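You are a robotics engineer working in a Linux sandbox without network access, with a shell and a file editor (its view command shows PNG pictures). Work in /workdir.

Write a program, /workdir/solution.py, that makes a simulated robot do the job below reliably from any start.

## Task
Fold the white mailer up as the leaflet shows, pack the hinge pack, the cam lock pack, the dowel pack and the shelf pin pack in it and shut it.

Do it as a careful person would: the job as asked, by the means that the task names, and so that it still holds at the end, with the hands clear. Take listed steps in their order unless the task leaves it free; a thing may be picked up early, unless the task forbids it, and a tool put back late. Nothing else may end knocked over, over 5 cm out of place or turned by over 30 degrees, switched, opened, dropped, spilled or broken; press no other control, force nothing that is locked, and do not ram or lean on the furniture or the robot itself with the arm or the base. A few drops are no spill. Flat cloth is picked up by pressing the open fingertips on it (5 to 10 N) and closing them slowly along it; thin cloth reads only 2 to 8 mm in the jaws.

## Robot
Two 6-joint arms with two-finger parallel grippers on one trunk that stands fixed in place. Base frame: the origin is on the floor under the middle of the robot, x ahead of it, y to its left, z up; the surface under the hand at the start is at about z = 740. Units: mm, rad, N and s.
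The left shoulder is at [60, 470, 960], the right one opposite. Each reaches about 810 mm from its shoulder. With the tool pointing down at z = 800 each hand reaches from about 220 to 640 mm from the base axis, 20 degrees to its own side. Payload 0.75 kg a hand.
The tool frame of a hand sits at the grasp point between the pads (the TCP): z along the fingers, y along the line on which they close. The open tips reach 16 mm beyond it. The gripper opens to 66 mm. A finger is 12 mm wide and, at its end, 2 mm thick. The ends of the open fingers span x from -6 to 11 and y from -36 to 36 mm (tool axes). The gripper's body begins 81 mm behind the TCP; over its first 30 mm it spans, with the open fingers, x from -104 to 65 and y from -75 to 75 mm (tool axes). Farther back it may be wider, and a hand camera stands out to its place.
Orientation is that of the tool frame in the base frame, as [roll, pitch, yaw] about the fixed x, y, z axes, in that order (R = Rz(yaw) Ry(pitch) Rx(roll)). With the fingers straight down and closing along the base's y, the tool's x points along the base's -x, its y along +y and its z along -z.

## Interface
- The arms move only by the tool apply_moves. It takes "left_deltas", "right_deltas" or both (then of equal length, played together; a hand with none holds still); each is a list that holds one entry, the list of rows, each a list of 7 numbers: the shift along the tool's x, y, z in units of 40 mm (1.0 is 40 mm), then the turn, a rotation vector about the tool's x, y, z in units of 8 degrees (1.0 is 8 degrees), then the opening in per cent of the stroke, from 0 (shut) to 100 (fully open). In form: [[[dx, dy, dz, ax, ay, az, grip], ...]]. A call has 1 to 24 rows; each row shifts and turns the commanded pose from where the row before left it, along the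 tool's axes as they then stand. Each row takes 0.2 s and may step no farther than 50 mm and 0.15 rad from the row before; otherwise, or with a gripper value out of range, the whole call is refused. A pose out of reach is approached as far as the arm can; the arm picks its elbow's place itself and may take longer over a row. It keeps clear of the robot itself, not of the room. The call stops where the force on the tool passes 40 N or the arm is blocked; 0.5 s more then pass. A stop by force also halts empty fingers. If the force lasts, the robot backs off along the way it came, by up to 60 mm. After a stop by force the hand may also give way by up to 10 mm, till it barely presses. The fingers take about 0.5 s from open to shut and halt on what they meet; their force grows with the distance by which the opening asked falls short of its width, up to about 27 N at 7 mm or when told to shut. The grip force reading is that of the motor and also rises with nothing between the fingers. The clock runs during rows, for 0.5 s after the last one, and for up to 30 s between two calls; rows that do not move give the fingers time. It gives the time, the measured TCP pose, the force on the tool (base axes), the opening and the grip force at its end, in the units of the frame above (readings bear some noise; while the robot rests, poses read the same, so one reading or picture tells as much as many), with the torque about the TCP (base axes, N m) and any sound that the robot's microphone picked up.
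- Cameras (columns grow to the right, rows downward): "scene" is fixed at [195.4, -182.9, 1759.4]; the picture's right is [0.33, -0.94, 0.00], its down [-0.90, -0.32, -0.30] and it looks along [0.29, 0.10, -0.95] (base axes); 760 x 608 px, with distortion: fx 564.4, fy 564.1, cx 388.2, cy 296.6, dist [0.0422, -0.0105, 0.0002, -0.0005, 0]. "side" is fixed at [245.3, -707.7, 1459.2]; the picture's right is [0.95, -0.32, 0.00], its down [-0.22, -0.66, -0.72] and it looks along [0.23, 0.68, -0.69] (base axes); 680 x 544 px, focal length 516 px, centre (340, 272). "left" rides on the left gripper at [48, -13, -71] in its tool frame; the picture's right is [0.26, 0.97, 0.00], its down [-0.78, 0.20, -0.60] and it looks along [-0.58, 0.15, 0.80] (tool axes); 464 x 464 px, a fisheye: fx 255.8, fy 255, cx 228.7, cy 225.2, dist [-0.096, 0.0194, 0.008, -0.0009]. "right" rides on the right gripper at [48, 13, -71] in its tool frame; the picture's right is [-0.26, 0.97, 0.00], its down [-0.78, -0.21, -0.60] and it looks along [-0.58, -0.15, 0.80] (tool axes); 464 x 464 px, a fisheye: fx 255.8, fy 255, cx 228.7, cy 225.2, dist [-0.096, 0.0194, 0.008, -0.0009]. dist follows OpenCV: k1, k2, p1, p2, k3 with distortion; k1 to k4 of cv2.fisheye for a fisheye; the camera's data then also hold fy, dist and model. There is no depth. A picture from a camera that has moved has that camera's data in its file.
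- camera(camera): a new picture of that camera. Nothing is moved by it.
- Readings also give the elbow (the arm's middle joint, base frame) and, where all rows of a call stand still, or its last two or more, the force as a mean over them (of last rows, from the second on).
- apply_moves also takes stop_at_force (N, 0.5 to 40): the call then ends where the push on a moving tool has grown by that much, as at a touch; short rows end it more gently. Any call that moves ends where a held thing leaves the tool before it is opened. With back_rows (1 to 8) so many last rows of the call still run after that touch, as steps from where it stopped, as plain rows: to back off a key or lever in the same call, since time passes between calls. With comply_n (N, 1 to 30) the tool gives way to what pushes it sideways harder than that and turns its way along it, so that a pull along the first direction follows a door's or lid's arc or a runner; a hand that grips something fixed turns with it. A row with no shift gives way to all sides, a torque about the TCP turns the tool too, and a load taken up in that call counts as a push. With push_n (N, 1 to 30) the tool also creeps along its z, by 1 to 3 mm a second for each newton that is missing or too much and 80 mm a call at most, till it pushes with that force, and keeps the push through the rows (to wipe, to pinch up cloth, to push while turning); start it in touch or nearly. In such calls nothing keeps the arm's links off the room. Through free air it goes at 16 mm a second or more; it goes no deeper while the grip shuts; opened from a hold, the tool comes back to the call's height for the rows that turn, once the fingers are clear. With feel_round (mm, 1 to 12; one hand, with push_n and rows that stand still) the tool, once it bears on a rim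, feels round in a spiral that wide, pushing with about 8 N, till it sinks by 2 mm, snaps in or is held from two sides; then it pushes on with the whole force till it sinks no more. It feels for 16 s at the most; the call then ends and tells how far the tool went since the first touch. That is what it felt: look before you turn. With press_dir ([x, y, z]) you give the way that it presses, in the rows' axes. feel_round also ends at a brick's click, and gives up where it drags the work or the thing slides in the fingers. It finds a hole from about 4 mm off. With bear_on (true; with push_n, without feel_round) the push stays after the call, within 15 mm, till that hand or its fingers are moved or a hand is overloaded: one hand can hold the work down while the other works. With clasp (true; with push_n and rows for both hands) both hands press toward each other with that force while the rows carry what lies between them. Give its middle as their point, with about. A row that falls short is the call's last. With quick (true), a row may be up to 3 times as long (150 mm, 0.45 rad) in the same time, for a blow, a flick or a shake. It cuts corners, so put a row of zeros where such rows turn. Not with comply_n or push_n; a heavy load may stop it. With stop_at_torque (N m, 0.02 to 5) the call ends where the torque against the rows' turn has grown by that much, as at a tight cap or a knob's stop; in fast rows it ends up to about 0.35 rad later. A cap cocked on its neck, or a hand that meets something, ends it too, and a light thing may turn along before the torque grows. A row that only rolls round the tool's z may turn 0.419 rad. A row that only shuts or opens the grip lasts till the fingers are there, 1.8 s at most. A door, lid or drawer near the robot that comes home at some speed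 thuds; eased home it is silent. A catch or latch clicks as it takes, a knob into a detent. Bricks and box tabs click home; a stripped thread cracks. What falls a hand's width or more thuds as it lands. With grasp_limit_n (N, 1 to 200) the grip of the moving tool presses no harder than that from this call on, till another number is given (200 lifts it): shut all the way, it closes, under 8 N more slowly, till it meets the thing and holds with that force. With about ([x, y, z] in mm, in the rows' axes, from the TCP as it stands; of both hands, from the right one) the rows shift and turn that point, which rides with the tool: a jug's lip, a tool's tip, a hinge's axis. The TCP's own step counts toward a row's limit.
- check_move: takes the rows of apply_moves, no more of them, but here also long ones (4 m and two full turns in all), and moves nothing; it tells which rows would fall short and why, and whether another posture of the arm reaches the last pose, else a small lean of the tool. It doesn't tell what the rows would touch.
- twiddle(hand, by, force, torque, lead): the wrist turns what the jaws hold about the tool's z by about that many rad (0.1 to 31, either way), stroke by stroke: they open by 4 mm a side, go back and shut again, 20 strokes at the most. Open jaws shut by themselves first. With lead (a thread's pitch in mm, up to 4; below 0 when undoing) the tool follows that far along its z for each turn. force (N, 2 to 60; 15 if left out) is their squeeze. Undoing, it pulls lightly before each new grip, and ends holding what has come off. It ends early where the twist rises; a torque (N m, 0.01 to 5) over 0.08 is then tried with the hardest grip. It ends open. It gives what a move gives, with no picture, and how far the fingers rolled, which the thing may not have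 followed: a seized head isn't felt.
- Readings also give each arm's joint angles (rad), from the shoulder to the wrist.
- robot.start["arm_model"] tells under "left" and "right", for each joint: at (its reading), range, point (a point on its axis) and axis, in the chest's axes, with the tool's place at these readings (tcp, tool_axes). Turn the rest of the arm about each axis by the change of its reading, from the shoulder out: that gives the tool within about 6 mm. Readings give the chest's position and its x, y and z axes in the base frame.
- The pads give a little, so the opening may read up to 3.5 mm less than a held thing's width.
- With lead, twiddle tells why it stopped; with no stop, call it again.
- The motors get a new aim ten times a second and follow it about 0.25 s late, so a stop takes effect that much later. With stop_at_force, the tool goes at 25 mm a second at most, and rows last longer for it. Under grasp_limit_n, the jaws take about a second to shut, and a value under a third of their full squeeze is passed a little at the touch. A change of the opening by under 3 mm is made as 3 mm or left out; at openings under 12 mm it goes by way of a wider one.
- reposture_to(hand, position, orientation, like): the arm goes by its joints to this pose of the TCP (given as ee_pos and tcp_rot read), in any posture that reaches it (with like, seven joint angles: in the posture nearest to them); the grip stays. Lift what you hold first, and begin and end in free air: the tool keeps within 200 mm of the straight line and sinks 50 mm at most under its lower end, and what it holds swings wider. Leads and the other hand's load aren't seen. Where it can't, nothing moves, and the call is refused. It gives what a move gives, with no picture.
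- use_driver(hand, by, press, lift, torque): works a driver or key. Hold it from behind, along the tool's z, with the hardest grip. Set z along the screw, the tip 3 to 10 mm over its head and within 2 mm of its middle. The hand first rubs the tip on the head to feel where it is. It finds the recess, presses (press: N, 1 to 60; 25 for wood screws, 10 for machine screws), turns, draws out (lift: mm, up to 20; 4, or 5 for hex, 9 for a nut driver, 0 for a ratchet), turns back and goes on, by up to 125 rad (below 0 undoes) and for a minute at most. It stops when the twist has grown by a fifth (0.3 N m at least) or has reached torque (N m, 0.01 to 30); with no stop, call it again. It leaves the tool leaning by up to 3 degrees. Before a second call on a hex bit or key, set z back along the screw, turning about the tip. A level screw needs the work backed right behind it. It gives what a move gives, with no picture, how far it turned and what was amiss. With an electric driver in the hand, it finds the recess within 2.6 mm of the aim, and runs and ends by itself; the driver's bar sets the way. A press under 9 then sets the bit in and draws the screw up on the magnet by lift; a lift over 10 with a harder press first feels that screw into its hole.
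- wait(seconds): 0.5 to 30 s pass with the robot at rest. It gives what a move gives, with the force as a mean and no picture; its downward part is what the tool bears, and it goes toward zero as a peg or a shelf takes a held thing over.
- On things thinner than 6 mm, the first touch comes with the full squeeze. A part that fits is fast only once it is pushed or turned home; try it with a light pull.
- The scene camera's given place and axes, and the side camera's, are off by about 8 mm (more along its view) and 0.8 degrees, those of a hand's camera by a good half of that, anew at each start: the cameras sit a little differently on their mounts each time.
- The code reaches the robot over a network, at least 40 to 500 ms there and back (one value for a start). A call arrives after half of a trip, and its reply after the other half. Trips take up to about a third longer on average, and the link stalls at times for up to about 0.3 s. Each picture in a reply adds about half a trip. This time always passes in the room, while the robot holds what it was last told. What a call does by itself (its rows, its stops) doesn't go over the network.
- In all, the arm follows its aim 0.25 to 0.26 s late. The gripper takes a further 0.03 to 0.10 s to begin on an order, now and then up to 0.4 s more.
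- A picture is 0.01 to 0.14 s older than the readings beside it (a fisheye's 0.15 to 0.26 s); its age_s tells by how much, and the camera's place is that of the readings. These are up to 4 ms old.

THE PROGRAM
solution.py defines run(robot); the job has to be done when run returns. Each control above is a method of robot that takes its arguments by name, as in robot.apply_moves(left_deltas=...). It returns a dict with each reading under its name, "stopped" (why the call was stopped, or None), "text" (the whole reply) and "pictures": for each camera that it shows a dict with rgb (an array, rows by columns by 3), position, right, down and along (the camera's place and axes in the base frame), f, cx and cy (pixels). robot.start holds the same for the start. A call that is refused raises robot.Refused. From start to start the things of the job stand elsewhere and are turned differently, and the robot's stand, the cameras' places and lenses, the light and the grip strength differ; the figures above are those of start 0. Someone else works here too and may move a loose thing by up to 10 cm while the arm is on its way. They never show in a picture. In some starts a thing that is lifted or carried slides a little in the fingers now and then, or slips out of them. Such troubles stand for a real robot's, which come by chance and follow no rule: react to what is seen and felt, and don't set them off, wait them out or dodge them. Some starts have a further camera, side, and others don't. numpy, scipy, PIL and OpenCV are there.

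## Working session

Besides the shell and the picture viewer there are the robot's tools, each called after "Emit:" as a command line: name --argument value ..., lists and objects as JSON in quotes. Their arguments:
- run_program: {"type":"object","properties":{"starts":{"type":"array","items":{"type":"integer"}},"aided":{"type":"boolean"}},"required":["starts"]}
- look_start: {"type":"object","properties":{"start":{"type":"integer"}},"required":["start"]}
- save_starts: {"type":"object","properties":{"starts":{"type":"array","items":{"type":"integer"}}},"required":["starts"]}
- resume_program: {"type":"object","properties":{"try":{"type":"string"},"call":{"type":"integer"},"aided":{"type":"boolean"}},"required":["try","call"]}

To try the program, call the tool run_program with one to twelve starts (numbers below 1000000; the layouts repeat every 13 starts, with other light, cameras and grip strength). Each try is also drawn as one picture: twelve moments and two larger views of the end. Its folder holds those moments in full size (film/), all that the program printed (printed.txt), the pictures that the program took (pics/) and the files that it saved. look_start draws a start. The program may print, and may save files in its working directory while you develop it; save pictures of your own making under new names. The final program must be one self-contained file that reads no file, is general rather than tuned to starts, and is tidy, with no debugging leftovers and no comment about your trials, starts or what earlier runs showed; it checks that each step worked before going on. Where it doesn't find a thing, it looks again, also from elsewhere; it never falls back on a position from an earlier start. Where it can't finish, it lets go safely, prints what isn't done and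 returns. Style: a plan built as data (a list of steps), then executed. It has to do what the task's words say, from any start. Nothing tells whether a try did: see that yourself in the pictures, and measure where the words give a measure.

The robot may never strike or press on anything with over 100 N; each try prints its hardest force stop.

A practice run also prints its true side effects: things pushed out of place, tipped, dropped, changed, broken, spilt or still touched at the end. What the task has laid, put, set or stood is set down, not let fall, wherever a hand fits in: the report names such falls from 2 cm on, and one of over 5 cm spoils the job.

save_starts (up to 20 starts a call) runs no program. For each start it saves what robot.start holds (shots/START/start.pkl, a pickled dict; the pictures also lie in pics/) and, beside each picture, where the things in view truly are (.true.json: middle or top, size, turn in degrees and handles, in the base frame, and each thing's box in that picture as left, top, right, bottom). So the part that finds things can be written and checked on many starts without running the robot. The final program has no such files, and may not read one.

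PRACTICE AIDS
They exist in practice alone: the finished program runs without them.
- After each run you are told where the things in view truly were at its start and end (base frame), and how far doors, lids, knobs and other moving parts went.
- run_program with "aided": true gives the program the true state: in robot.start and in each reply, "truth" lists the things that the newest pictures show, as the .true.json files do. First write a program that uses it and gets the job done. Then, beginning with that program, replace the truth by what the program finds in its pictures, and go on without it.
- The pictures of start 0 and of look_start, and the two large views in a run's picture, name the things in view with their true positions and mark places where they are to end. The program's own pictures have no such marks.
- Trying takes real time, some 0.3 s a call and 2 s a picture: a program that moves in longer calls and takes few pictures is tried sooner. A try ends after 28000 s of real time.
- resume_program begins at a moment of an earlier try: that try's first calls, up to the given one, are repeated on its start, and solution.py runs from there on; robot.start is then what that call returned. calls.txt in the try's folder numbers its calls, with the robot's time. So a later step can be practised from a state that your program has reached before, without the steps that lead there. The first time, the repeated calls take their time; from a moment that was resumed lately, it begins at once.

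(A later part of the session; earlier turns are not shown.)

```bash
cd /workdir; cat dev/kin.py dev/cam.py dev/vision.py dev/calib.py
```

```text
import numpy as np
from scipy.spatial.transform import Rotation as Rot

HANDS = ('left', 'right')
SIDE = {'left': -1.0, 'right': 1.0}
UPPER_ARM = np.array([59.6, 0.0, 300.0])
FOREARM, HAND = 300.0, 199.8
Q_LOW = np.array([-3.054, -1.815, 0.035, -3.054, -1.832, -3.054])
Q_HIGH = np.array([3.054, 1.221, 3.106, 3.054, 2.199, 3.054])


def rz(a):
    c, s = np.cos(a), np.sin(a)
    return np.array([[c, -s, 0], [s, c, 0], [0, 0, 1.0]])


def ry(a):
    c, s = np.cos(a), np.sin(a)
    return np.array([[c, 0, s], [0, 1.0, 0], [-s, 0, c]])


def rx(a):
    c, s = np.cos(a), np.sin(a)
    return np.array([[1.0, 0, 0], [0, c, -s], [0, s, c]])


def rexp(v):
    return Rot.from_rotvec(np.asarray(v, float)).as_matrix()


def rlog(R):
    return Rot.from_matrix(R).as_rotvec()


def unit(v):
    v = np.asarray(v, float)
    return v / np.linalg.norm(v)


def shoulder(hand):
    return np.array([60.0, -470.0 * SIDE[hand], 960.0])


def chain(hand, q):
    """Points on the six joint axes, the axes, and the tool's pose."""
    s = SIDE[hand]
    R1 = rz(s * q[0])
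    R2 = R1 @ ry(q[1])
    R3 = R2 @ ry(q[2])
    R4 = R3 @ rz(s * q[3])
    R5 = R4 @ ry(q[4])
    R6 = R5 @ rz(s * q[5])
    S = shoulder(hand)
    E = S + R2 @ UPPER_ARM
    W = E + R3[:, 2] * FOREARM
    points = np.array([S, S, E, W, W, W])
    axes = np.array([s * R1[:, 2], R1[:, 1], R1[:, 1], s * R3[:, 2], R4[:, 1], s * R5[:, 2]])
    return points, axes, W + R6[:, 2] * HAND, R6


def fk(hand, q):
    return chain(hand, q)[2:]


def jacobian(hand, q):
    points, axes, p, _ = chain(hand, q)
    return np.vstack([np.cross(axes, p - points).T, axes.T])


def weight_torques(hand, q):
    """About how hard the arm's own weight loads each joint (N m)."""
    points, axes, p, R = chain(hand, q)
    S, E, W = points[[0, 2, 3]]
    torques = np.zeros(6)
    for mass, middle, joints in ((0.8, S + 0.7 * (E - S), 2), (0.75, E + 0.55 * (W - E), 4), (1.0, p + R @ [-12, 0, -110], 6)):
        torques[:joints] += np.sum(axes * np.cross(middle - points, [0, 0, -0.00981 * mass]), 1)[:joints]
    return torques


def ik(hand, p, R):
    """Elbow-up, wrist-down joint angles for a tool pose (the nearest ones if it is out of reach)."""
    s = SIDE[hand]
    w = np.asarray(p, float) - R[:, 2] * HAND - shoulder(hand)
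    azimuth = np.arctan2(w[1], w[0])
    r, d = np.hypot(w[0], w[1]), np.linalg.norm(w)
    a, bend = np.linalg.norm(UPPER_ARM), np.arctan2(UPPER_ARM[0], UPPER_ARM[2])
    elbow = np.arccos(np.clip((d * d - a * a - FOREARM ** 2) / (2 * a * FOREARM), -1, 1))
    lift = np.arctan2(r, w[2]) - np.arctan2(FOREARM * np.sin(elbow), a + FOREARM * np.cos(elbow)) - bend
    elbow += bend
    M = (rz(azimuth) @ ry(lift + elbow)).T @ R
    return np.array([s * azimuth, lift, elbow, s * np.arctan2(M[1, 2], M[0, 2]),
                     np.arccos(np.clip(M[2, 2], -1, 1)), s * np.arctan2(M[2, 1], -M[2, 0])])


def joints_of(reply, hand):
    return np.delete(np.array(reply[hand + '_joint angles'], float), 2)


def pose_of(reply, hand):
    return (np.array(reply[hand + '_ee_pos'], float),
            Rot.from_euler('xyz', reply[hand + '_tcp_rot']).as_matrix())
import cv2


class View:
    """A picture with the pose and lens of its camera."""

    def __init__(self, picture, pose=None):
        self.rgb = picture['rgb']
        self.focal = np.array([picture['f'], picture.get('fy', picture['f'])], float)
        self.centre = np.array([picture['cx'], picture['cy']], float)
        self.fisheye = picture.get('model') == 'fisheye'
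        self.dist = np.array(picture.get('dist', np.zeros(5)), float)
        if pose is None:
            u, _, vt = np.linalg.svd(np.column_stack([picture['right'], picture['down'], picture['along']]))
            pose = np.array(picture['position'], float), u @ vt
        self.p, self.R = pose

    def project(self, points, pose=None):
        p, R = pose or (self.p, self.R)
        c = (np.asarray(points, float) - p) @ R
        k = self.dist
        if self.fisheye:
            r = np.maximum(np.hypot(c[..., 0], c[..., 1]), 1e-9)
            t = np.minimum(np.arctan2(r, c[..., 2]), 1.6)
            t2 = t * t
            xy = c[..., :2] * (t * (1 + t2 * (k[0] + t2 * (k[1] + t2 * (k[2] + t2 * k[3])))) / r)[..., None]
        else:
            x, y = c[..., 0] / c[..., 2], c[..., 1] / c[..., 2]
            r2 = x * x + y * y
            g = 1 + r2 * (k[0] + r2 * (k[1] + r2 * k[4]))
            xy = np.stack([x * g + 2 * k[2] * x * y + k[3] * (r2 + 2 * x * x),
                           y * g + k[2] * (r2 + 2 * y * y) + 2 * k[3] * x * y], -1)
        return xy * self.focal + self.centre

    def rays(self, pixels):
        xy = ((np.asarray(pixels, float) - self.centre) / self.focal).reshape(-1, 1, 2)
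        if self.fisheye:
            xy = cv2.fisheye.undistortPoints(xy, np.eye(3), self.dist)
        else:
            xy = cv2.undistortPoints(xy, np.eye(3), self.dist)
        d = np.column_stack([xy.reshape(-1, 2), np.ones(len(xy))]) @ self.R.T
        return d / np.linalg.norm(d, axis=1, keepdims=True)

    def on_plane(self, pixels, z):
        d = self.rays(pixels)
        return self.p + d * ((z - self.p[2]) / d[:, 2:])

    def sample(self, points, image=None):
        uv = self.project(points).astype(np.float32)
        return cv2.remap(self.rgb if image is None else image, uv[..., 0], uv[..., 1], cv2.INTER_LINEAR)
# ---------------------------------------------------------------- seeing
from scipy.optimize import least_squares

FINGER_EDGES = np.array([(7.8, 0.5, 16.4), (-2.1, 0.05, 15.6), (19, 25.5, -39), (-26.5, 6.9, -52.5)])
POSE_SCALE = np.array([1, 1, 1, 0.005, 0.005, 0.005])


def pixels_at(image, uv):
    flat = uv.reshape(-1, uv.shape[-2], 2).astype(np.float32)
    return cv2.remap(image, flat[..., 0], flat[..., 1], cv2.INTER_LINEAR).reshape(uv.shape[:-1] + image.shape[2:])


def nudged(pose, x):
    return pose[0] + x[:3], rexp(x[3:6]) @ pose[1]


def card_images(view):
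    """How white each pixel is (1 for lit card), and where no part of the robot is in the way."""
    smooth = cv2.GaussianBlur(view.rgb.astype(np.float32), (0, 0), 0.7)
    white = 0.6 * smooth[..., 2] + 0.4 * smooth[..., 1]
    level = np.percentile(white, 97)
    dark = cv2.morphologyEx((smooth.max(2) < 0.36 * level).astype(np.uint8), cv2.MORPH_OPEN, np.ones((7, 7), np.uint8))
    return white / level, 1 - cv2.dilate(dark, np.ones((7, 7), np.uint8)).astype(np.float32)


def find_edges(view, pose, image, clear, points, tangents, inside, reach, contrast=0.05):
    """Searches across each model edge for the steepest fall in the image, seen from inside."""
    uv = view.project(points, pose)
    t = view.project(points + 0.5 * tangents, pose) - uv
    t /= np.linalg.norm(t, axis=1, keepdims=True) + 1e-9
    n = np.column_stack([t[:, 1], -t[:, 0]])
    n *= np.where(np.sum(n * (uv - view.project(inside, pose)), 1) < 0, -1, 1)[:, None]
    s = np.arange(-reach - 1, reach + 1.01, 0.5)
    line = uv[:, None] + n[:, None] * s[None, :, None]
    profile = sum(pixels_at(image, line + k * t[:, None]) for k in (-1, 0, 1)) / 3
    free = pixels_at(clear, line) > 0.99
    fall = (profile[:, :-2] - profile[:, 2:]) * (free[:, :-2] & free[:, 2:])
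    k = np.clip(np.argmax(fall * (1 - 0.3 * (s[1:-1] / (reach + 1)) ** 2), 1), 1, fall.shape[1] - 2)
    a, b, c = (fall[np.arange(len(k)), k + j] for j in (-1, 0, 1))
    offset = s[k + 1] + 0.25 * np.clip((a - c) / np.minimum(a - 2 * b + c, -1e-6), -2, 2)
    found = (b > contrast) & (a > 0) & (c > 0) & (b >= a) & (b >= c) & free[:, len(s) // 2]
    return uv + n * offset[:, None], n, found


def fit_camera(view, pose, image, clear, points, tangents, inside, reaches, leash=None):
    """Moves a camera's pose till known edges lie on the picture's. Gives pose, information, inliers."""
    first = pose
    for reach in reaches:
        target, n, found = find_edges(view, pose, image, clear, points, tangents, inside, reach)
        if found.sum() < 15:
            return pose, np.zeros((6, 6)), 0

        def misfit(x):
            p, R = nudged(pose, x)
            gaps = np.sum((view.project(points[found], (p, R)) - target[found]) * n[found], 1)
            return np.r_[gaps, 0 * x if leash is None else np.r_[p - first[0], rlog(R @ first[1].T)] * leash]

        fit = least_squares(misfit, np.zeros(6), loss='cauchy', f_scale=reach / 4, x_scale=POSE_SCALE)
        pose = nudged(pose, fit.x)
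    return pose, fit.jac[:-6].T @ fit.jac[:-6], int(np.sum(np.abs(fit.fun[:-6]) < 0.7))


def camera_from_blank(view, mailer, search):
    """The true pose of a camera, from its picture of the flat blank. search: degrees to try."""
    white, clear = card_images(view)
    points, normals = outline_samples()
    points, normals = mailer.at(points), mailer.along(normals)
    pose = view.p, view.R
    for step, count in ((2.0, int(search / 2)), (0.7, 2 if search else 0)):
        angles = np.radians(step * np.arange(-count, count + 1))
        pairs = np.stack([points - 3 * step * normals, points + 3 * step * normals])[:, ::2]
        pivot = pose[0] + pose[1] @ [0, -15, 80]
        turns = Rot.from_rotvec(np.stack(np.meshgrid(angles, angles, angles), -1).reshape(-1, 3)).as_matrix()
        poses = [(pivot + turn @ (pose[0] - pivot), turn @ pose[1]) for turn in turns]

        def contrast(candidate):
            uv = view.project(pairs, candidate)
            inner, outer = pixels_at(white, uv)
            return np.sum(np.clip(inner - outer, -0.2, 0.2) * pixels_at(clear, uv).min(0))

        pose = max(poses, key=contrast)
    return fit_camera(view, pose, white, clear, points, np.cross([0, 0, 1.0], normals), points - normals, (10, 7, 4, 3, 2))


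def camera_from_fingers(view, mount, opening):
    """The true pose of a hand camera in its tool frame, from the outline of the open fingers."""
    near, far, back, root = FINGER_EDGES
    points, tangents, inside = [], [], []
    for s in (1, -1):
        flip, shift = np.array([1, s, 1]), np.array([0, opening / 2, 0])
        for a, b, parts in ((near, far, (0.25, 0.5, 0.75)), (near, back, np.linspace(0.06, 0.7, 10)),
                            (far, root, np.linspace(0.06, 0.8, 10))):
            for u in parts:
                points.append((a + u * (b - a) + shift) * flip)
                tangents.append(unit(b - a) * flip)
                inside.append((FINGER_EDGES.mean(0) + shift) * flip)
    grey = cv2.GaussianBlur(view.rgb.astype(np.float32).mean(2), (0, 0), 0.7)
    darkness = -np.minimum(grey / np.percentile(grey, 90), 0.62)
    pose = mount
    for image, reaches in ((darkness, (28, 20, 12, 6)), (-grey / np.percentile(grey, 90), (3, 2))):
        pose, information, count = fit_camera(view, pose, image, np.ones_like(grey), np.array(points), np.array(tangents),
                                              np.array(inside), reaches, 0.15 / np.array([4, 4, 4, 0.006, 0.006, 0.006]))
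    return pose, information, count


def top_view(view, z, x_range, y_range, mm):
    """The picture laid out on a level plane: rows along x, columns along y."""
    x, y = np.meshgrid(np.arange(*x_range, mm), np.arange(*y_range, mm), indexing='ij')
    return np.stack([x, y, np.full(x.shape, z)], -1)


def find_blank(view):
    """Searches a fixed camera's picture for the flat blank. Gives the mailer and the share of its outline seen."""
    white, clear = card_images(view)
    mm = 4.0
    grid = top_view(view, TABLE + CARD, (-200, 1100), (-800, 800), mm)
    white, clear = view.sample(grid, white), view.sample(grid, clear) > 0.99
    points, normals = outline_samples(8.0)
    best = (-np.inf, None)
    xs, ys = np.meshgrid(np.arange(200, 600, mm), np.arange(-300, 300, mm), indexing='ij')
    i0, j0 = np.rint((np.array([200, -300]) - grid[0, 0, :2]) / mm).astype(int)
    for yaw in np.radians(np.arange(-180, 180, 3.0)):
        inner, outer = (np.rint((points + d * normals) @ rz(yaw).T / mm).astype(int) for d in (-7, 7))
        score = np.zeros(xs.shape, np.float32)
        for a, b in zip(inner, outer):
            wa, wb = (np.s_[i0 + c[0]:i0 + c[0] + xs.shape[0], j0 + c[1]:j0 + c[1] + xs.shape[1]] for c in (a, b))
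            score += np.clip(white[wa] - white[wb], -0.15, 0.15) * (clear[wa] & clear[wb])
        k = np.unravel_index(np.argmax(score), score.shape)
        if score[k] > best[0]:
            best = score[k], Mailer(xs[k], ys[k], yaw)
    return best[1], best[0] / (0.15 * len(points))

# ---------------------------------------------------------------- calibrating on the flat blank

ARM_SPREAD = np.r_[0.02, 0.02, 0.02, 0.07, 0.07, 0.07, 6, 6, 3, 0.005, 0.005, 0.002, 4, 4, 4.5, 0.006, 0.006, 0.006]
CAMERA_SPREAD = np.r_[8, 8, 12, 0.012, 0.012, 0.012]


def whitener(information, floor):
    spread = 0.3 ** 2 * np.linalg.inv(information + np.diag(1e-6 / POSE_SCALE ** 2)) + np.diag(np.square(floor))
    return np.linalg.inv(np.linalg.cholesky(spread))


def pose_gap(a, b):
    return np.r_[a[0] - b[0], rlog(a[1] @ b[1].T)]


class Calibration:
    """Joins pictures of the blank and of the fingers into the errors of the arms and the cameras."""

    def __init__(self, body, mailer):
        self.body, self.mailer = body, mailer
        self.sightings, self.mounts, self.given = [], [], {}

    def add_blank(self, camera, view, search):
        pose, information, count = camera_from_blank(view, self.mailer, search)
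        if count < 90:
            return False
        if camera in self.body.arms:
            q, floor = self.body.arms[camera].reading, [0.3] * 3 + [0.0012] * 3
        else:
            q, floor = None, [0.1] * 3 + [0.0001] * 3
            self.given.setdefault(camera, (view.p, view.R))
        self.sightings.append((camera, q, self.mailer.frame(), pose, whitener(information, floor)))
        return True

    def add_fingers(self, hand, view):
        pose, information, count = camera_from_fingers(view, self.body.arms[hand].mount(), self.body.reply[hand + '_opening'])
        if count >= 30:
            self.mounts.append((hand, pose, whitener(information, [0.5] * 3 + [0.004] * 3)))

    def solve(self):
        arms, cameras = self.body.arms, list(self.given)

        def unpack(x):
            errors = {hand: x[3 + 18 * i:21 + 18 * i] * ARM_SPREAD for i, hand in enumerate(HANDS)}
            fixed = {c: nudged(self.given[c], x[39 + 6 * i:45 + 6 * i] * CAMERA_SPREAD) for i, c in enumerate(cameras)}
            return Mailer(x[0], x[1], x[2] / 100), errors, fixed

        def misfit(x):
            mailer, errors, fixed = unpack(x)
            p, R = mailer.frame()
            parts = [x[3:]]
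            for camera, q, (p0, R0), seen, weight in self.sightings:
                c, C = fixed[camera] if q is None else arms[camera].camera(q, errors[camera])
                parts.append(weight @ pose_gap((p0 + R0 @ R.T @ (c - p), R0 @ R.T @ C), seen))
            for hand, seen, weight in self.mounts:
                parts.append(weight @ pose_gap(arms[hand].mount(errors[hand]), seen))
            return np.concatenate(parts)

        x = np.r_[self.mailer.x, self.mailer.y, self.mailer.yaw * 100, np.zeros(36 + 6 * len(cameras))]
        x = least_squares(misfit, x).x
        fit = least_squares(misfit, x, loss='soft_l1', f_scale=2.0)
        self.mailer, errors, fixed = unpack(fit.x)
        self.body.fixed.update(fixed)
        for hand in HANDS:
            arms[hand].errors = errors[hand]
        return np.abs(fit.fun[len(x) - 3:]).reshape(-1, 6).max(1)


def parked(hand):
    return Way(np.array([290.0, -480 * SIDE[hand], 985.0]), DOWN, 66.0, 40.0)


def survey_ways(arm, mailer):
    """Poses with very different wrist angles from which the hand camera sees the blank."""
    s, ways = SIDE[arm.hand], []
    middle = mailer.at((0, 50, 0))
    for heading, lean, tilt, distance in ((0.9, 0.35, 0.0, 250), (0.0, 0.15, 0.35, 200), (-0.3, 0.0, 0.2, 130), (0.8, 0.1, -0.4, 170),
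                                          (1.9, 0.15, 0.25, 160), (1.7, 0.55, -0.1, 130), (1.1, -0.2, 0.0, 120)):
        R = rz(s * heading) @ ry(-lean) @ rx(s * tilt) @ DOWN
        p = middle - R @ [-0.42, 0, 0.9] * distance
        p[0], p[2] = max(p[0], 260), max(p[2], 850)
        while arm.room(p, R) < 0.1 and np.linalg.norm(p - middle) < 400:
            p = p + 10 * unit(shoulder(arm.hand) + [200, 0, 0] - p)
        if arm.room(p, R) >= 0.1:
            ways.append(Way(p, R, 66.0, 40.0))
    return ways


def calibrate(body):
    for hand, arm in body.arms.items():
        body.reposture(hand, arm.joints(*parked(hand)[:2]))
    scene = body.look('scene')
    mailer, share = find_blank(scene)
    calibration = Calibration(body, mailer)
    if share < 0.4 or not calibration.add_blank('scene', scene, 0):
        raise Unfinished('the flat mailer was not found')
    calibration.solve()
    if 'side' in body.fixed:
        calibration.add_blank('side', body.look('side'), 0)
    for hand, arm in body.arms.items():
        for i, way in enumerate(survey_ways(arm, calibration.mailer)):
            body.move(**{hand: [way] * 3})
            arm.learn_softness()
            view = body.look(hand)
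            if i < 2:
                calibration.add_fingers(hand, view)
            calibration.add_blank(hand, view, 12 if i == 0 else 6)
            gaps = calibration.solve()
        body.move(**{hand: [parked(hand)]})
    print('calibration', gaps.round(1))
    return calibration.mailer
```

```bash
cd /workdir; cat dev/dry.py dev/exp24.py dev/exp25.py dev/exp26.py dev/exp27.py dev/show.py; cat tmp/d4.py; ls runs | tail -8; ls shots
```

```text
exec(open('/workdir/dev/base.py').read())
for f in ('track','packs','steps'):
    if os.path.exists(f'/workdir/dev/{f}.py'): exec(open(f'/workdir/dev/{f}.py').read())
def _box(x,y,z,n=4): return np.stack(np.meshgrid(np.linspace(*x,n),np.linspace(*y,n+1),np.linspace(*z,3)),-1).reshape(-1,3)
BODY=np.vstack([_box((-30,30),(-77,77),(-105,-81),5),_box((-104,-55),(-23,23),(-130,-82)),_box((30,65),(-28,28),(-100,-60)),_box((-30,30),(-30,30),(-200,-105))])
def fingers(g):
    out=[]
    for z in np.linspace(16,-81,14):
        x0=np.interp(-z,(-16,53,81),(-2.3,-26,-28)); x1=np.interp(-z,(-16,39,52,81),(8,20,27,28)); y0=np.interp(-z,(-16,0,55),(0,0,7)); y1=np.interp(-z,(-16,39,81),(2,25,35))
        out+=[(x,s*(g/2+y),z) for x in (x0,(x0+x1)/2,x1) for y in (y0,y1) for s in (1,-1)]
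    return np.array(out)
def hand_points(arm,q,g):
    p,R=arm.tool(q); P,_,_,_=chain(arm.hand,q)
    return p+fingers(g)@R.T,p+BODY@R.T,np.linspace(P[3],P[2],8)
def panel_gap(M,pts):
    best=(1e9,"")
    for n,(par,_,_,c) in PANELS.items():
        if M.frame(n)[1][2,2]>0.999 and abs(M.frame(n)[0][2]-741.4)<0.5: continue
        p,R=M.frame(n); l=(pts-p)@R; poly=np.array(c,np.float32); near=np.abs(l[:,2])<40
        for u in l[near]:
            d=np.hypot(max(0,-cv2.pointPolygonTest(poly,(float(u[0]),float(u[1])),True)),u[2])
            if d<best[0]: best=(d,n)
    return best
class DryBody(Body):
    def __init__(s):
        S=pickle.load(open('/workdir/shots/4/start.pkl','rb')); s.arms={h:Arm(h,S) for h in HANDS}; s.log=[]; s.reply=S; s.fixed={}; s.heard=''
        for h,a in s.arms.items(): a.aim=a.reading=a.joints(*parked(h)[:2]); a.command=fk(h,a.aim)
    def play(s,tracks,**k):
        n=max(map(len,tracks.values()))
        for i in range(n):
            step=0
            for h,t in tracks.items():
                a=s.arms[h]; q,g,pu=t[min(i,len(t)-1)]; step=max(step,np.abs(q-a.aim).max()); a.aim=a.reading=q; a.grip=g; a.push=pu
            s.log.append(({h:(a.aim,a.grip) for h,a in s.arms.items()},step))
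        return True
    def settle(s,*a,**k): pass
ROWS=[0]
_track=Arm.track
def track(self,ways):
    for w in ways:
        if self.room(w.p,w.R)<0: print('   UNREACHABLE',self.hand,w.p.round(),self.joints(w.p,w.R))
    return _track(self,ways)
Arm.track=track
def trace(job,tag,hands):
    b=job.body; room=tab=plat=hh=1e9; mg=(1e9,''); fg=(1e9,''); st=0; jr=0
    for state,step in b.log:
        pts={h:hand_points(b.arms[h],*state[h]) for h in HANDS}; st=max(st,step)
        for h in hands:
            q=state[h][0]; m=np.minimum(q-Q_LOW,Q_HIGH-q); m[4]=min(m[4],q[4])
            if m.min()<room: room,jr=m.min(),m.argmin()
            F,B,A=pts[h]; tab=min(tab,B[:,2].min()-740,A[:,2].min()-785); al=np.vstack([F,B])
            plat=min(plat,np.max([al[:,0]-180,al[:,2]-840],0).min(),np.max([A[:,0]-180,A[:,2]-840],0).min()-45)
            mg=min(mg,panel_gap(job.mailer,B)); fg=min(fg,panel_gap(job.mailer,F))
        L,R=(np.vstack(pts[h][:2]) for h in HANDS); hh=min(hh,np.linalg.norm(L[:,None]-R[None],axis=2).min())
    ROWS[0]+=len(b.log)
    print('%-12s %s rows %3d room %.2f(j%d) step %.2f table %3.0f plat %3.0f hands %3.0f body %s fingers %s'%(tag,'+'.join(h[0] for h in hands),len(b.log),room,jr,st,tab,plat,hh,
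          '%.0f %s'%mg if mg[0]<30 else '-','%.0f %s'%fg if fg[0]<12 else '-')); b.log=[]
def look(*a): pass
def gaps(M,pts,names):
    out={}
    for n in names:
        best=99; p,R=M.frame(n); l=(pts-p)@R; poly=np.array(PANELS[n][3],float); a=poly; e=np.roll(poly,-1,0)-poly
        u=l[:,None,:2]-a; t=np.clip((u*e).sum(2)/(e*e).sum(1),0,1); d=np.linalg.norm(u-t[...,None]*e,axis=2).min(1)
        cr=e[:,0]*u[...,1]-e[:,1]*u[...,0]
        y0=a[:,1]; y1=y0+e[:,1]; ins=(((y0>l[:,1:2])!=(y1>l[:,1:2]))&(l[:,0:1]<a[:,0]+(l[:,1:2]-y0)*e[:,0]/np.where(e[:,1]==0,1e-9,e[:,1]))).sum(1)%2==1
        out[n]=np.hypot(np.where(ins,0,d),l[:,2]).min()-1.4
    return out
def judge(arm,way,M,names,skip=12):
    q=arm.joints(way.p,way.R); F,B,A=hand_points(arm,q,way.grip); F=F[(F-way.p)@way.R[:,2]<-skip]
    f,b=gaps(M,F,names),gaps(M,B,names); kf,kb=min(f,key=f.get),min(b,key=b.get)
    return dict(room=arm.room(way.p,way.R),q=q,tab=min(B[:,2].min(),F[:,2].min()+8)-740,f=f[kf],kf=kf,b=b[kb],kb=kb)
def js(j): return 'room %.2f q%s tab %.0f fing %.0f %s body %.0f %s'%(j['room'],j['q'][3:].round(1),j['tab'],j['f'],j['kf'],j['b'],j['kb'])
from scipy.optimize import minimize
def dense(g,s,skip):
    out=[]
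    for z in np.arange(16-skip,-81,-3.):
        x0=np.interp(-z,(-16,53,81),(-2.3,-26,-28)); x1=np.interp(-z,(-16,39,52,81),(8,20,27,28)); y0=np.interp(-z,(-16,0,55),(0,0,7)); y1=np.interp(-z,(-16,39,81),(2,25,35))
        out+=[(x,s*(g/2+y),z) for x in np.linspace(x0,x1,5) for y in (y0,y1)]
    return np.array(out)
B2=np.vstack([_box((-30,30),(-77,77),(-105,-81),14),_box((-104,-55),(-23,23),(-130,-82),6),_box((30,65),(-28,28),(-100,-60),6),_box((-30,30),(-30,30),(-200,-105))])
def clear(arm,w,M,names=None,skip=12):
    names=names or [n for n in PANELS if M.frame(n)[1][2,2]<0.999 or abs(M.frame(n)[0][2]-741.4)>0.5]
    p=w.p-w.R@TIP; F=p+np.vstack([dense(w.grip,1,skip),dense(w.grip,-1,skip)])@w.R.T; B=p+B2@w.R.T; q=arm.joints(w.p,w.R); A=hand_points(arm,q,0)[2]
    f,b=gaps(M,F,names),gaps(M,B,names); kf,kb=min(f,key=f.get),min(b,key=b.get); al=np.vstack([F,B])
    return dict(fing=f[kf],body=b[kb],tab=min(B[:,2].min()-743,A[:,2].min()-785),room=40*arm.room(w.p,w.R),
                plat=min(np.max([al[:,0]-180,al[:,2]-840],0).min(),np.max([A[:,0]-180,A[:,2]-840],0).min()-45)),kf+'/'+kb+' q%s'%q.round(1)
def tune(arm,cases,x,steps,want=None,keep=0.005,extra=None,skip=12):
    """cases: list of (label, mailer, x -> way)"""
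    want={**dict(fing=8,body=18,tab=16,room=14,plat=18),**(want or {})}; x=np.array(x,float)
    for label,M,fn in cases:
        x0=x.copy()
        def cost(x):
            d=clear(arm,fn(x),M,skip=skip)[0]; return sum(max(0,want[k]-v)**2 for k,v in d.items())+keep*np.sum(((x-x0)*6/np.array(steps))**2)+(extra(x) if extra else 0)
        x=minimize(cost,x,method='Nelder-Mead',options=dict(maxfev=160,initial_simplex=np.vstack([x,x+np.diag(steps)]))).x
        d,s=clear(arm,fn(x),M,skip=skip); print(label,x.round(),{k:round(v) for k,v in d.items()},s)
def ckpt(*a,**k): pass
SPY=[0]
def fold_of(*a): return 14
def run(robot):
    spy,st=begin(robot); b=st['body']; job=Job(b,st['M'].folded({'back':81,'front':84}))
    try:
        turn_ears(job,'left'); true_pose(job); turn_ears(job,'right')
        overview(job,'ears'); ckpt(spy,'ears',body=b,M=job.mailer)
        raise_side(job,'left'); true_pose(job); ckpt(spy,'lside',body=b,M=job.mailer)
        overview(job,'lside')
    finally: finish(spy)
def run(robot):
    spy,st=begin(robot); b=st['body']; job=Job(b,st['M'])
    try:
        raise_side(job,'left'); roll_side(job,'left',True); true_pose(job); ckpt(spy,'lroll',body=b,M=job.mailer)
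        raise_side(job,'right'); roll_side(job,'right',False)
        overview(job,'tray'); ckpt(spy,'tray',body=b,M=job.mailer)
    finally: finish(spy)
def run(robot):
    spy,st=begin(robot); b=st['body']; job=Job(b,st['M'])
    try:
        job.go('up',left=[backed(job.here('left'),75,15)])
        true_pose(job)
        side=job.side('left')
        def on(z,f,pace=5): return side.way((93.5,-8,z),leaning(14,-BACK),(-1,0,0),0.0,pace=pace,press=-UP,force=f)
        job.go('over',left=[on(100,0,20),on(75,0,20),on(63,0)])
        for f in (5,10,16,24):
            job.go('press',left=[on(62,f)]*2)
        look(job,'left')
        job.go('off',left=[on(62,0),on(72,0),on(120,0,30)])
        job.go('off',left=[job.ready('left')])
        overview(job,'lroll'); ckpt(spy,'lroll',body=b,M=job.mailer)
    finally: finish(spy)
def run(robot):
    spy,st=begin(robot); b=st['body']; job=Job(b,st['M']); hand='left'; FINE[0]=1
    try:
        side=job.side(hand)
        def astride(z,grip,force=0,lean=0,pace=5,width=None): return side.way((100.5-(width or max(grip,10))/2, -8, z), leaning(lean,OUT) - 0.2 * BACK, BACK, grip, pace=pace)._replace(push=-force*UP)
        job.go('over',left=job.toward(hand,astride(100,30,pace=30,width=10))+[astride(36,30,pace=10,width=10)])
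        look(job,hand)
        job.go('in',7,left=[astride(36,0)]*6)
        for z in (32,26,20,14): job.go('down',left=[astride(z,0,10)])
        job.go('open',200,left=[astride(16,22)]*4)
    finally: finish(spy)
# usage: show.py run [first last] [w] -> tmp/s.png ; fixed cameras are cropped round the mailer
import sys,glob,pickle
exec(open('/workdir/dev/base.py').read())
P=pickle.load(open(glob.glob(f'/workdir/runs/{sys.argv[1]}*/pics.pkl')[0],'rb'))
a=int(sys.argv[2]) if len(sys.argv)>2 else 0; b=int(sys.argv[3]) if len(sys.argv)>3 else 10**6
P=[p for p in P if a<=p['n']<=b]; w=int(sys.argv[4]) if len(sys.argv)>4 else 400
def crop(p):
    im=p['pic']['rgb']
    if p['cam'] in HANDS: return im
    u,v=View(p['pic']).project(np.array([370,0,800.])); h=130
    return cv2.getRectSubPix(im,(2*h,2*h),(float(u),float(v)))
sheet([crop(p) for p in P],min(len(P),max(1,1600//w)),'/workdir/tmp/s.png',w,['%d %s %s'%(p['n'],p['tag'],p['cam']) for p in P]); print(len(P))
__name__='x'; exec(open('/workdir/tmp/d3.py').read())
import itertools
name='right back ear'
for angle,z,bw in ((-24,24,80),(10,24,84),(45,24,87),(75,24,87),(100,22,84),(132,15,80)):
  res=[]
  for lean,h,cam in itertools.product((46,50,54),(0,-8,-15,-22),(225,240,255,270)):
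        S=M.folded({name:angle,'back':bw,'lid':9}); point,normal=on_panel(name,S.folds,95+40,56.6+z)
        names=['right wing','lid','back','front','right front ear']
        wrist=leaning(lean,head(h)); w=side.way(point,wrist,head(cam),press=normal)
        d,s=clear(arm,w,S,names); res.append((min(d['fing']+8,d['body'],d['tab']+3,d['room']*1.7,d['plat']),lean,h,cam))
  res.sort(key=lambda r:-r[0]); print(angle,[(round(r[0]),)+r[1:] for r in res[:9]])
047_start0
048_start0
049_start0
050_start0
051_start0
052_start0
053_start0
054_start0
0
1
10
11
12
2
3
4
5
6
7
8
9
```

View /workdir/tmp/leaf.png

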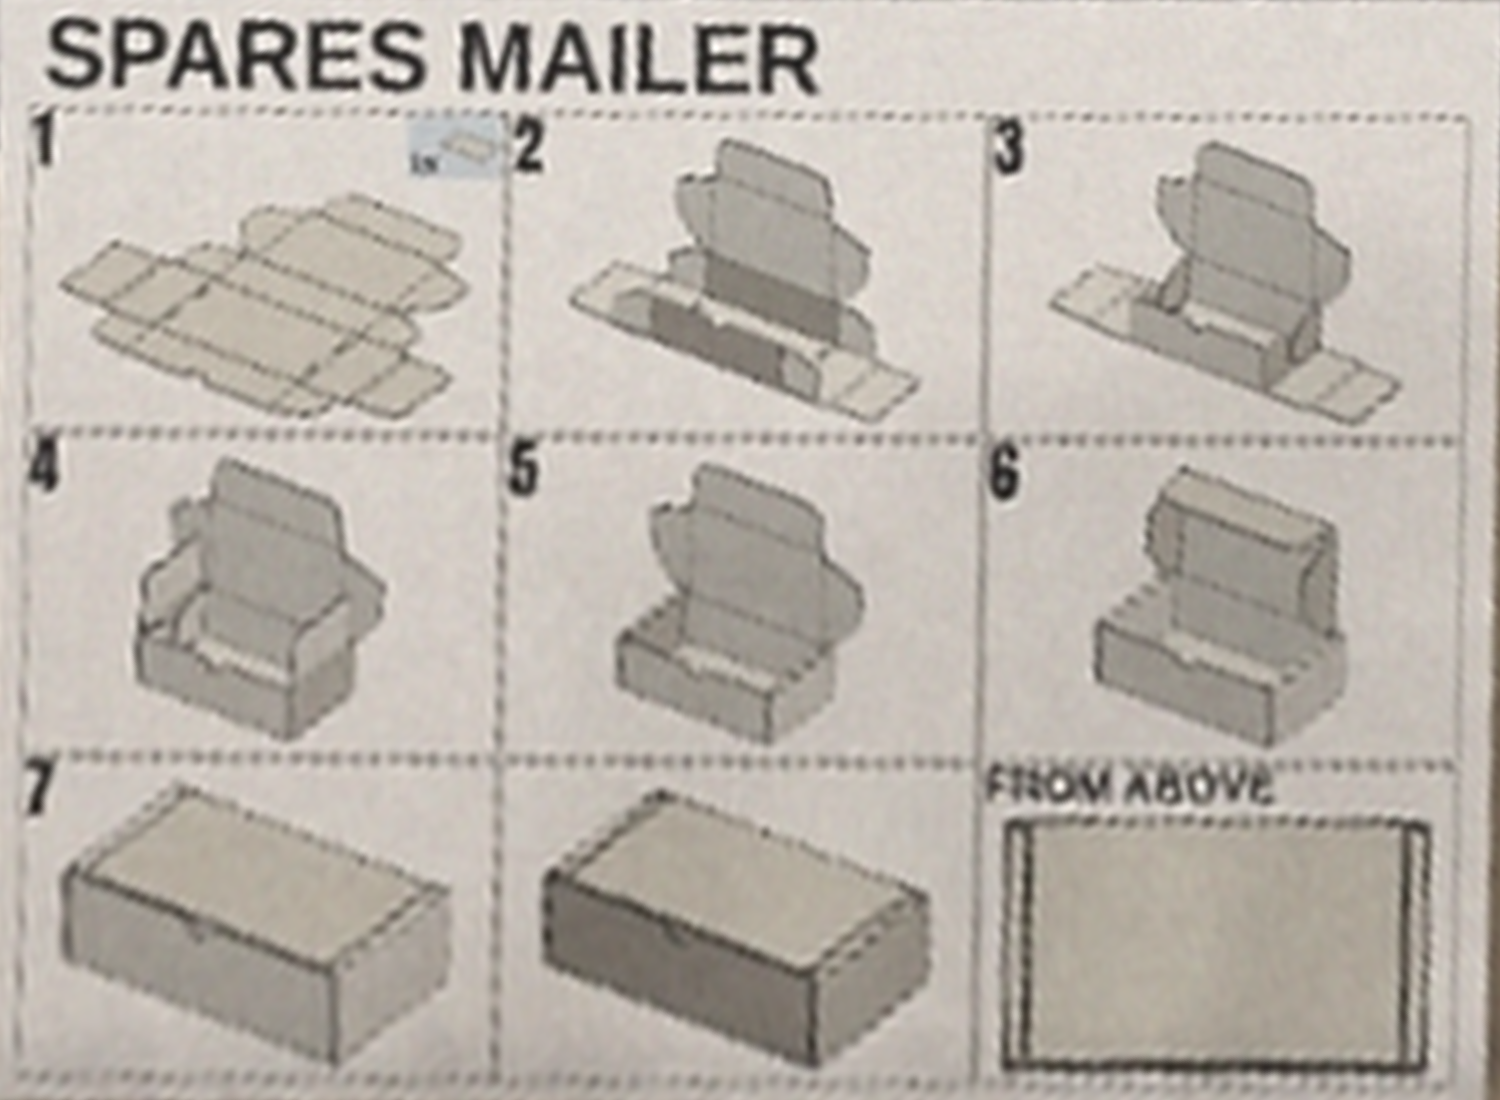

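```bash
cd /workdir; python3 dev/show.py 054 230 240 700; tail -5 runs/054_start0/printed.txt; cat dev/base.py dev/view.py; cat tmp/d3.py; python3 - <<'E'
import json
T=json.load(open('/workdir/shots/0/pics/000_scene.true.json')) if False else None
import glob; print(glob.glob('/workdir/shots/0/*'),glob.glob('/workdir/shots/0/pics/*'))
E
```

```text
2
227 up | r [ 90.4 -23.2  82.6] e[ 0.9  0.5 -2.8] F[-0.  -0.5 -3.9] o36  M[373.0, 1.0, 741.0] -89.0 t0 bw=89 fw=90 lid=7 rbe=90 rfe=90 riw=98 rlw=1 row=90 rwt=82 tf=1
231 press | r [94.7 -7.6 60.5] e[ 1.2  0.4 -1.5] F[-0.8  2.7 24.8] o0  M[374.0, 1.0, 742.0] -89.0 t0 bw=89 fw=90 lid=7 rbe=90 rfe=90 riw=90 rlw=1 row=90 rwt=90 tf=1
232 away | r [250.  -28.  150.2] e[0.  2.  0.2] F[-2.7  3.4  0.4] o0  M[374.0, -1.0, 741.0] -89.0 t0 lfe=90 liw=89 low=90 lwt=90 rfe=90 riw=89 rlw=1 row=90 rwt=90
tray M[374.0, -1.0, 741.0] -89.0 t0 lwt=90 rlw=1 rwt=90
CKPT tray 236
import sys,pickle,glob,json,os
sys.path.insert(0,'/workdir/dev')
for f in ('kin','cam','view','mailer','vision','motion','calib'):
    if os.path.exists(f'/workdir/dev/{f}.py'): exec(open(f'/workdir/dev/{f}.py').read())
np.set_printoptions(suppress=True,precision=2,linewidth=170)
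import cv2, numpy as np, pickle, sys
def sheet(ims,cols,path,w=None,labels=None):
    out=[]
    for i,im in enumerate(ims):
        im=np.ascontiguousarray(im[...,::-1])
        if w: im=cv2.resize(im,(w,int(im.shape[0]*w/im.shape[1])),interpolation=cv2.INTER_AREA if w<im.shape[1] else cv2.INTER_CUBIC)
        cv2.putText(im,str(labels[i] if labels else i),(5,18),0,0.55,(0,255,255),2); out.append(im)
    H=max(o.shape[0] for o in out); W=max(o.shape[1] for o in out)
    out=[cv2.copyMakeBorder(o,0,H-o.shape[0],0,W-o.shape[1],0) for o in out]
    while len(out)%cols: out.append(np.zeros_like(out[0]))
    cv2.imwrite(path,np.vstack([np.hstack(out[i:i+cols]) for i in range(0,len(out),cols)]))
exec(open('/workdir/dev/dry.py').read())
F={'front':85,'back':83}
M=Mailer(370,0,np.radians(-90),F); b=DryBody(); side=Side(M,'right'); arm=b.arms['right']; ls=Side(M,'left'); larm=b.arms['left']
def head(d): return rz(np.radians(d))@OUT
def show(label,arm,w,M,skip=12):
    d,s=clear(arm,w,M,skip=skip); print(label,{k:round(v) for k,v in d.items()},s)
def pts(w): 
    p=w.p-w.R@TIP; return p+np.vstack([dense(w.grip,1,0)[::5],dense(w.grip,-1,0)[::5],B2[::2]])@w.R.T
def hh(a,b): return np.linalg.norm(pts(a)[:,None]-pts(b)[None],axis=2).min()
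EARS={'%s %s ear'%(s,w):88 for s in HANDS for w in END}
if __name__=='__main__':
  for wall,heads in (('back',(8,0,-15,-30,-42,-48)),('front',(-12,-12,-10,-5,0,0))):
    for angle,h in zip((-12,30,65,95,125,148),heads):
        name='right %s ear'%wall
        S=M.folded({name:angle,**({'right back ear':88} if wall=='front' else {})})
        point,normal=on_panel(name,S.folds,95+40,END[wall]*(56.6+26))
        wrist=leaning(45,head(h)); w=side.way(point,wrist,np.cross(wrist,UP),press=normal)
        show('%s %d'%(wall,angle),arm,w,S); pin=ls.way((25,-5,3),leaning(17,(0.5,-0.85,0)),-OUT); print('     hands %.0f'%hh(w,pin))
  show('pin',larm,pin,M.folded({**EARS,'left outer':52}))
['/workdir/shots/0/start.pkl', '/workdir/shots/0/pics'] ['/workdir/shots/0/pics/000_scene.png', '/workdir/shots/0/pics/000_left.json', '/workdir/shots/0/pics/000_left.png', '/workdir/shots/0/pics/000_side.true.json', '/workdir/shots/0/pics/000_scene.json', '/workdir/shots/0/pics/000_scene.true.json', '/workdir/shots/0/pics/000_right.true.json', '/workdir/shots/0/pics/000_right.png', '/workdir/shots/0/pics/000_left.true.json', '/workdir/shots/0/pics/000_side.json', '/workdir/shots/0/pics/000_right.json', '/workdir/shots/0/pics/000_side.png']
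```

View /workdir/tmp/s.png

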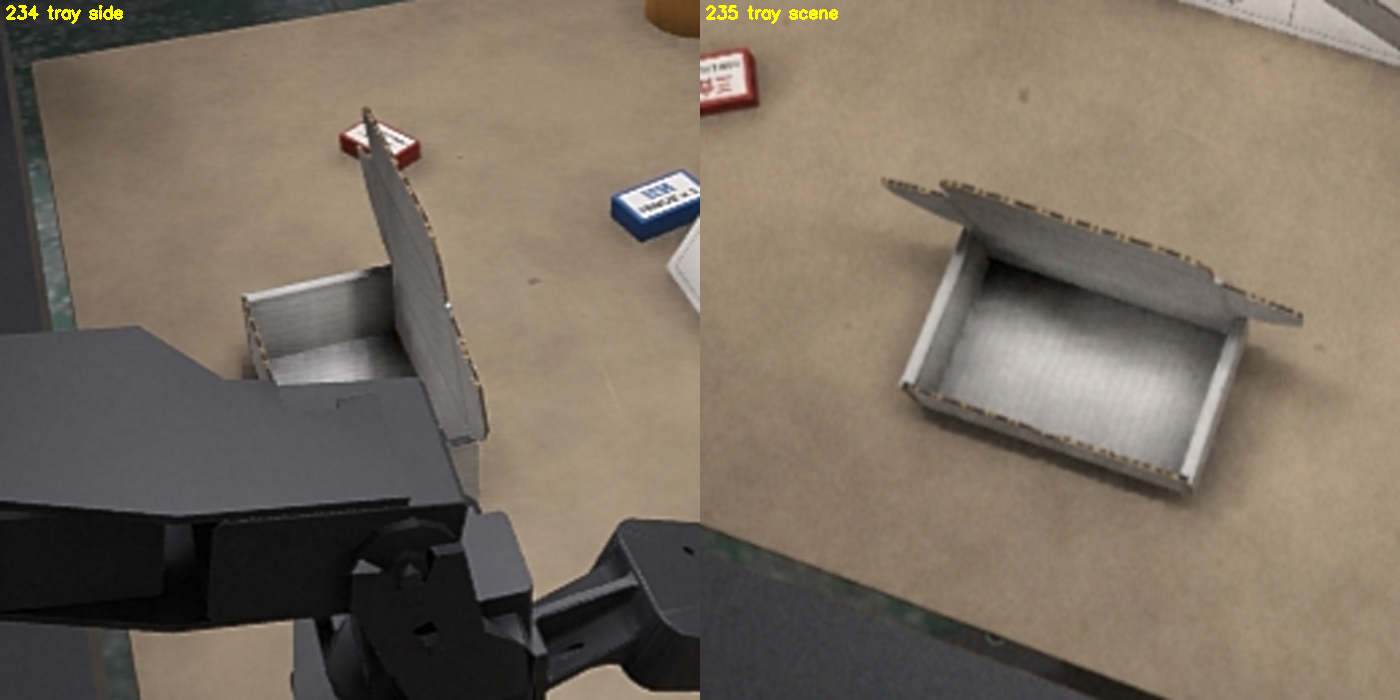

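```bash
cd /workdir; python3 - <<'E'
import json
T=json.load(open('/workdir/shots/0/pics/000_scene.true.json'))
for t in (T if isinstance(T,list) else T.get('things',T)): print(t)
E
python3 - <<'E'
exec(open('/workdir/dev/base.py').read())
for s in range(13):
    T={}
    for f in glob.glob(f'/workdir/shots/{s}/pics/*.true.json'):
        J=json.load(open(f)); J=J if isinstance(J,list) else J['things']
        for t in J: T[t['name']]=t
    print(s,' | '.join('%s %s %s'%(k.replace(' pack','').replace('white ',''),np.round(t.get('centre',t.get('top'))[:2]).astype(int),t.get('yaw')) for k,t in T.items() if 'now' not in t))
E
```

```text
{'name': 'white mailer', 'centre': [339.0, -84.0, 741.0], 'size': [196.0, 113.0, 3.0], 'yaw': -121.0, 'tilt': 0, 'foot_top_z': [740.0, 743.0], 'box': [314, 322, 431, 446]}
{'name': 'hinge pack', 'centre': [683.0, 164.0, 751.0], 'size': [76.0, 45.0, 22.0], 'yaw': 13.0, 'tilt': 0, 'foot_top_z': [740.0, 762.0], 'box': [300, 159, 329, 200]}
{'name': 'white mailer inside', 'top': [342.0, -86.0, 743.0], 'size': [152.0, 86.0], 'yaw': -121.0}
{'name': 'cam lock pack', 'centre': [479.0, 331.0, 749.0], 'size': [64.0, 40.0, 18.0], 'yaw': 121.0, 'tilt': 0, 'foot_top_z': [740.0, 758.0], 'box': [177, 229, 215, 252]}
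{'name': 'dowel pack', 'centre': [385.0, -405.0, 749.0], 'size': [68.0, 38.0, 18.0], 'yaw': -13.0, 'tilt': 0, 'foot_top_z': [740.0, 758.0], 'box': [546, 395, 571, 425]}
{'name': 'shelf pin pack', 'centre': [567.0, -364.0, 748.0], 'size': [55.0, 36.0, 17.0], 'yaw': 8.0, 'tilt': 0, 'foot_top_z': [740.0, 757.0], 'box': [543, 300, 568, 333]}
{'name': 'white mailer left front ear', 'centre': [329.0, 62.0, 741.0], 'handles': [[343.0, 77.0, 741.0]], 'moves': 'turns', 'axis': [0.85, -0.52, 0.0], 'pivot': [314.0, 42.0, 741.0], 'now': -0.0, 'shut_open': [90.0, 0.0], 'box': [280, 341, 314, 380]}
{'name': 'white mailer left outer wall', 'centre': [406.0, 25.0, 741.0], 'moves': 'turns', 'axis': [0.85, -0.52, 0.0], 'pivot': [390.0, 0.0, 741.0], 'now': -0.0, 'shut_open': [90.0, 0.0], 'box': [294, 298, 362, 359]}
{'name': 'white mailer left wall top', 'centre': [423.0, 53.0, 741.0], 'moves': 'turns', 'axis': [0.85, -0.52, 0.0], 'pivot': [421.0, 50.0, 741.0], 'now': 0.0, 'shut_open': [90.0, 0.0], 'box': [302, 297, 343, 329]}
{'name': 'white mailer left inner wall', 'centre': [440.0, 81.0, 741.0], 'handles': [[451.0, 99.0, 741.0]], 'moves': 'turns', 'axis': [0.85, -0.52, 0.0], 'pivot': [424.0, 56.0, 741.0], 'now': 0.0, 'shut_open': [90.0, 0.0], 'box': [282, 276, 340, 325]}
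{'name': 'white mailer front wall', 'centre': [266.0, -39.0, 741.0], 'moves': 'turns', 'axis': [0.52, 0.85, 0.0], 'pivot': [291.0, -55.0, 741.0], 'now': 0.0, 'shut_open': [90.0, 0.0], 'box': [289, 361, 379, 467]}
{'name': 'white mailer right back ear', 'centre': [348.0, -231.0, 741.0], 'handles': [[335.0, -245.0, 741.0]], 'moves': 'turns', 'axis': [-0.85, 0.52, 0.0], 'pivot': [363.0, -210.0, 741.0], 'now': 0.0, 'shut_open': [90.0, 0.0], 'box': [431, 383, 466, 424]}
{'name': 'white mailer left back ear', 'centre': [474.0, -26.0, 741.0], 'handles': [[480.0, -7.0, 741.0]], 'moves': 'turns', 'axis': [0.85, -0.52, 0.0], 'pivot': [462.0, -48.0, 741.0], 'now': 0.0, 'shut_open': [90.0, 0.0], 'box': [349, 290, 387, 322]}
{'name': 'white mailer right outer wall', 'centre': [272.0, -193.0, 741.0], 'moves': 'turns', 'axis': [-0.85, 0.52, 0.0], 'pivot': [287.0, -168.0, 741.0], 'now': -0.0, 'shut_open': [90.0, 0.0], 'box': [381, 404, 453, 474]}
{'name': 'white mailer right lid wing', 'centre': [428.0, -266.0, 741.0], 'handles': [[427.0, -290.0, 741.0]], 'moves': 'turns', 'axis': [-0.85, 0.52, 0.0], 'pivot': [437.0, -246.0, 741.0], 'now': 0.0, 'shut_open': [90.0, 0.0], 'box': [454, 374, 472, 385]}
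{'name': 'white mailer back wall', 'centre': [412.0, -129.0, 741.0], 'moves': 'turns', 'axis': [-0.52, -0.85, 0.0], 'pivot': [387.0, -114.0, 741.0], 'now': -0.0, 'shut_open': [90.0, 0.0], 'box': [364, 304, 454, 403]}
0 mailer [339 -84] -121.0 | hinge [683 164] 13.0 | mailer inside [342 -86] -121.0 | cam lock [479 331] 121.0 | dowel [ 385 -405] -13.0 | shelf pin [ 567 -364] 8.0
1 mailer [302   1] -111.0 | hinge [290 371] -83.0 | mailer inside [306   0] -111.0 | cam lock [456 302] 85.0 | dowel [ 433 -359] 56.0 | shelf pin [ 510 -232] -66.0
2 mailer [353  53] -97.0 | hinge [400 411] 124.0 | mailer inside [357  52] -97.0 | cam lock [542 285] 39.0 | dowel [ 350 -240] 116.0 | shelf pin [ 462 -212] 41.0
3 mailer [356 -56] -76.0 | hinge [509 297] -142.0 | mailer inside [360 -55] -76.0 | cam lock [251 288] -109.0 | dowel [ 251 -309] 49.0 | shelf pin [ 547 -317] -9.0
4 mailer [330  42] -86.0 | hinge [310 368] -146.0 | mailer inside [334  42] -86.0 | cam lock [442 282] 2.0 | dowel [ 369 -250] 126.0 | shelf pin [ 506 -282] -17.0
5 mailer [366  -1] -57.0 | hinge [447 282] 172.0 | mailer inside [369   2] -57.0 | cam lock [416 372] -59.0 | dowel [ 467 -377] 127.0 | shelf pin [ 529 -250] 14.0
6 mailer [357 -32] -115.0 | hinge [526 344] -166.0 | mailer inside [361 -34] -115.0 | cam lock [401 339] 7.0 | dowel [ 488 -304] -102.0 | shelf pin [ 260 -329] 141.0
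7 mailer [331 -77] -79.0 | hinge [374 339] 109.0 | mailer inside [335 -76] -79.0 | cam lock [455 289] 99.0 | dowel [ 312 -379] -11.0 | shelf pin [ 450 -321] -158.0
8 mailer [311  79] -127.0 | hinge [431 451] -54.0 | mailer inside [314  77] -127.0 | cam lock [458 341] 115.0 | dowel [ 369 -223] 82.0 | shelf pin [ 522 -258] 5.0
9 mailer [355  50] -94.0 | hinge [574 369] -149.0 | mailer inside [359  50] -94.0 | cam lock [477 402] 91.0 | dowel [ 315 -303] 132.0 | shelf pin [ 462 -208] 160.0
10 mailer [369  10] -57.0 | hinge [669 235] -156.0 | mailer inside [372  12] -57.0 | cam lock [550 311] -87.0 | dowel [ 435 -266] 14.0 | shelf pin [ 444 -342] -43.0
11 mailer [318  57] -115.0 | hinge [585 295] -37.0 | mailer inside [322  55] -115.0 | cam lock [372 356] 152.0 | dowel [ 240 -283] 128.0 | shelf pin [ 572 -230] -81.0
12 mailer [334 -58] -102.0 | hinge [334 317] -4.0 | mailer inside [338 -59] -102.0 | cam lock [534 303] 19.0 | dowel [ 509 -427] -140.0 | shelf pin [ 469 -291] 36.0
```

Emit:
save_starts --starts '[13,14,15,16,17,18,19,20,21,22,23,24,25,26,27,28,29,30,31,32]'

```text
shots/13: start.pkl, pics/000_scene.true.json, pics/000_right.true.json, pics/000_left.true.json, pics/000_side.true.json
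shots/14: start.pkl, pics/000_scene.true.json, pics/000_right.true.json, pics/000_left.true.json, pics/000_side.true.json
shots/15: start.pkl, pics/000_scene.true.json, pics/000_right.true.json, pics/000_left.true.json, pics/000_side.true.json
shots/16: start.pkl, pics/000_scene.true.json, pics/000_right.true.json, pics/000_left.true.json, pics/000_side.true.json
shots/17: start.pkl, pics/000_scene.true.json, pics/000_right.true.json, pics/000_left.true.json, pics/000_side.true.json
shots/18: start.pkl, pics/000_scene.true.json, pics/000_right.true.json, pics/000_left.true.json, pics/000_side.true.json
shots/19: start.pkl, pics/000_scene.true.json, pics/000_right.true.json, pics/000_left.true.json, pics/000_side.true.json
shots/20: start.pkl, pics/000_scene.true.json, pics/000_right.true.json, pics/000_left.true.json, pics/000_side.true.json
shots/21: start.pkl, pics/000_scene.true.json, pics/000_right.true.json, pics/000_left.true.json, pics/000_side.true.json
shots/22: start.pkl, pics/000_scene.true.json, pics/000_right.true.json, pics/000_left.true.json, pics/000_side.true.json
shots/23: start.pkl, pics/000_scene.true.json, pics/000_right.true.json, pics/000_left.true.json, pics/000_side.true.json
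shots/24: start.pkl, pics/000_scene.true.json, pics/000_right.true.json, pics/000_left.true.json, pics/000_side.true.json
shots/25: start.pkl, pics/000_scene.true.json, pics/000_right.true.json, pics/000_left.true.json, pics/000_side.true.json
shots/26: start.pkl, pics/000_scene.true.json, pics/000_right.true.json, pics/000_left.true.json, pics/000_side.true.json
shots/27: start.pkl, pics/000_scene.true.json, pics/000_right.true.json, pics/000_left.true.json, pics/000_side.true.json
shots/28: start.pkl, pics/000_scene.true.json, pics/000_right.true.json, pics/000_left.true.json, pics/000_side.true.json
shots/29: start.pkl, pics/000_scene.true.json, pics/000_right.true.json, pics/000_left.true.json, pics/000_side.true.json
shots/30: start.pkl, pics/000_scene.true.json, pics/000_right.true.json, pics/000_left.true.json, pics/000_side.true.json
shots/31: start.pkl, pics/000_scene.true.json, pics/000_right.true.json, pics/000_left.true.json, pics/000_side.true.json
shots/32: start.pkl, pics/000_scene.true.json, pics/000_right.true.json, pics/000_left.true.json, pics/000_side.true.json
```

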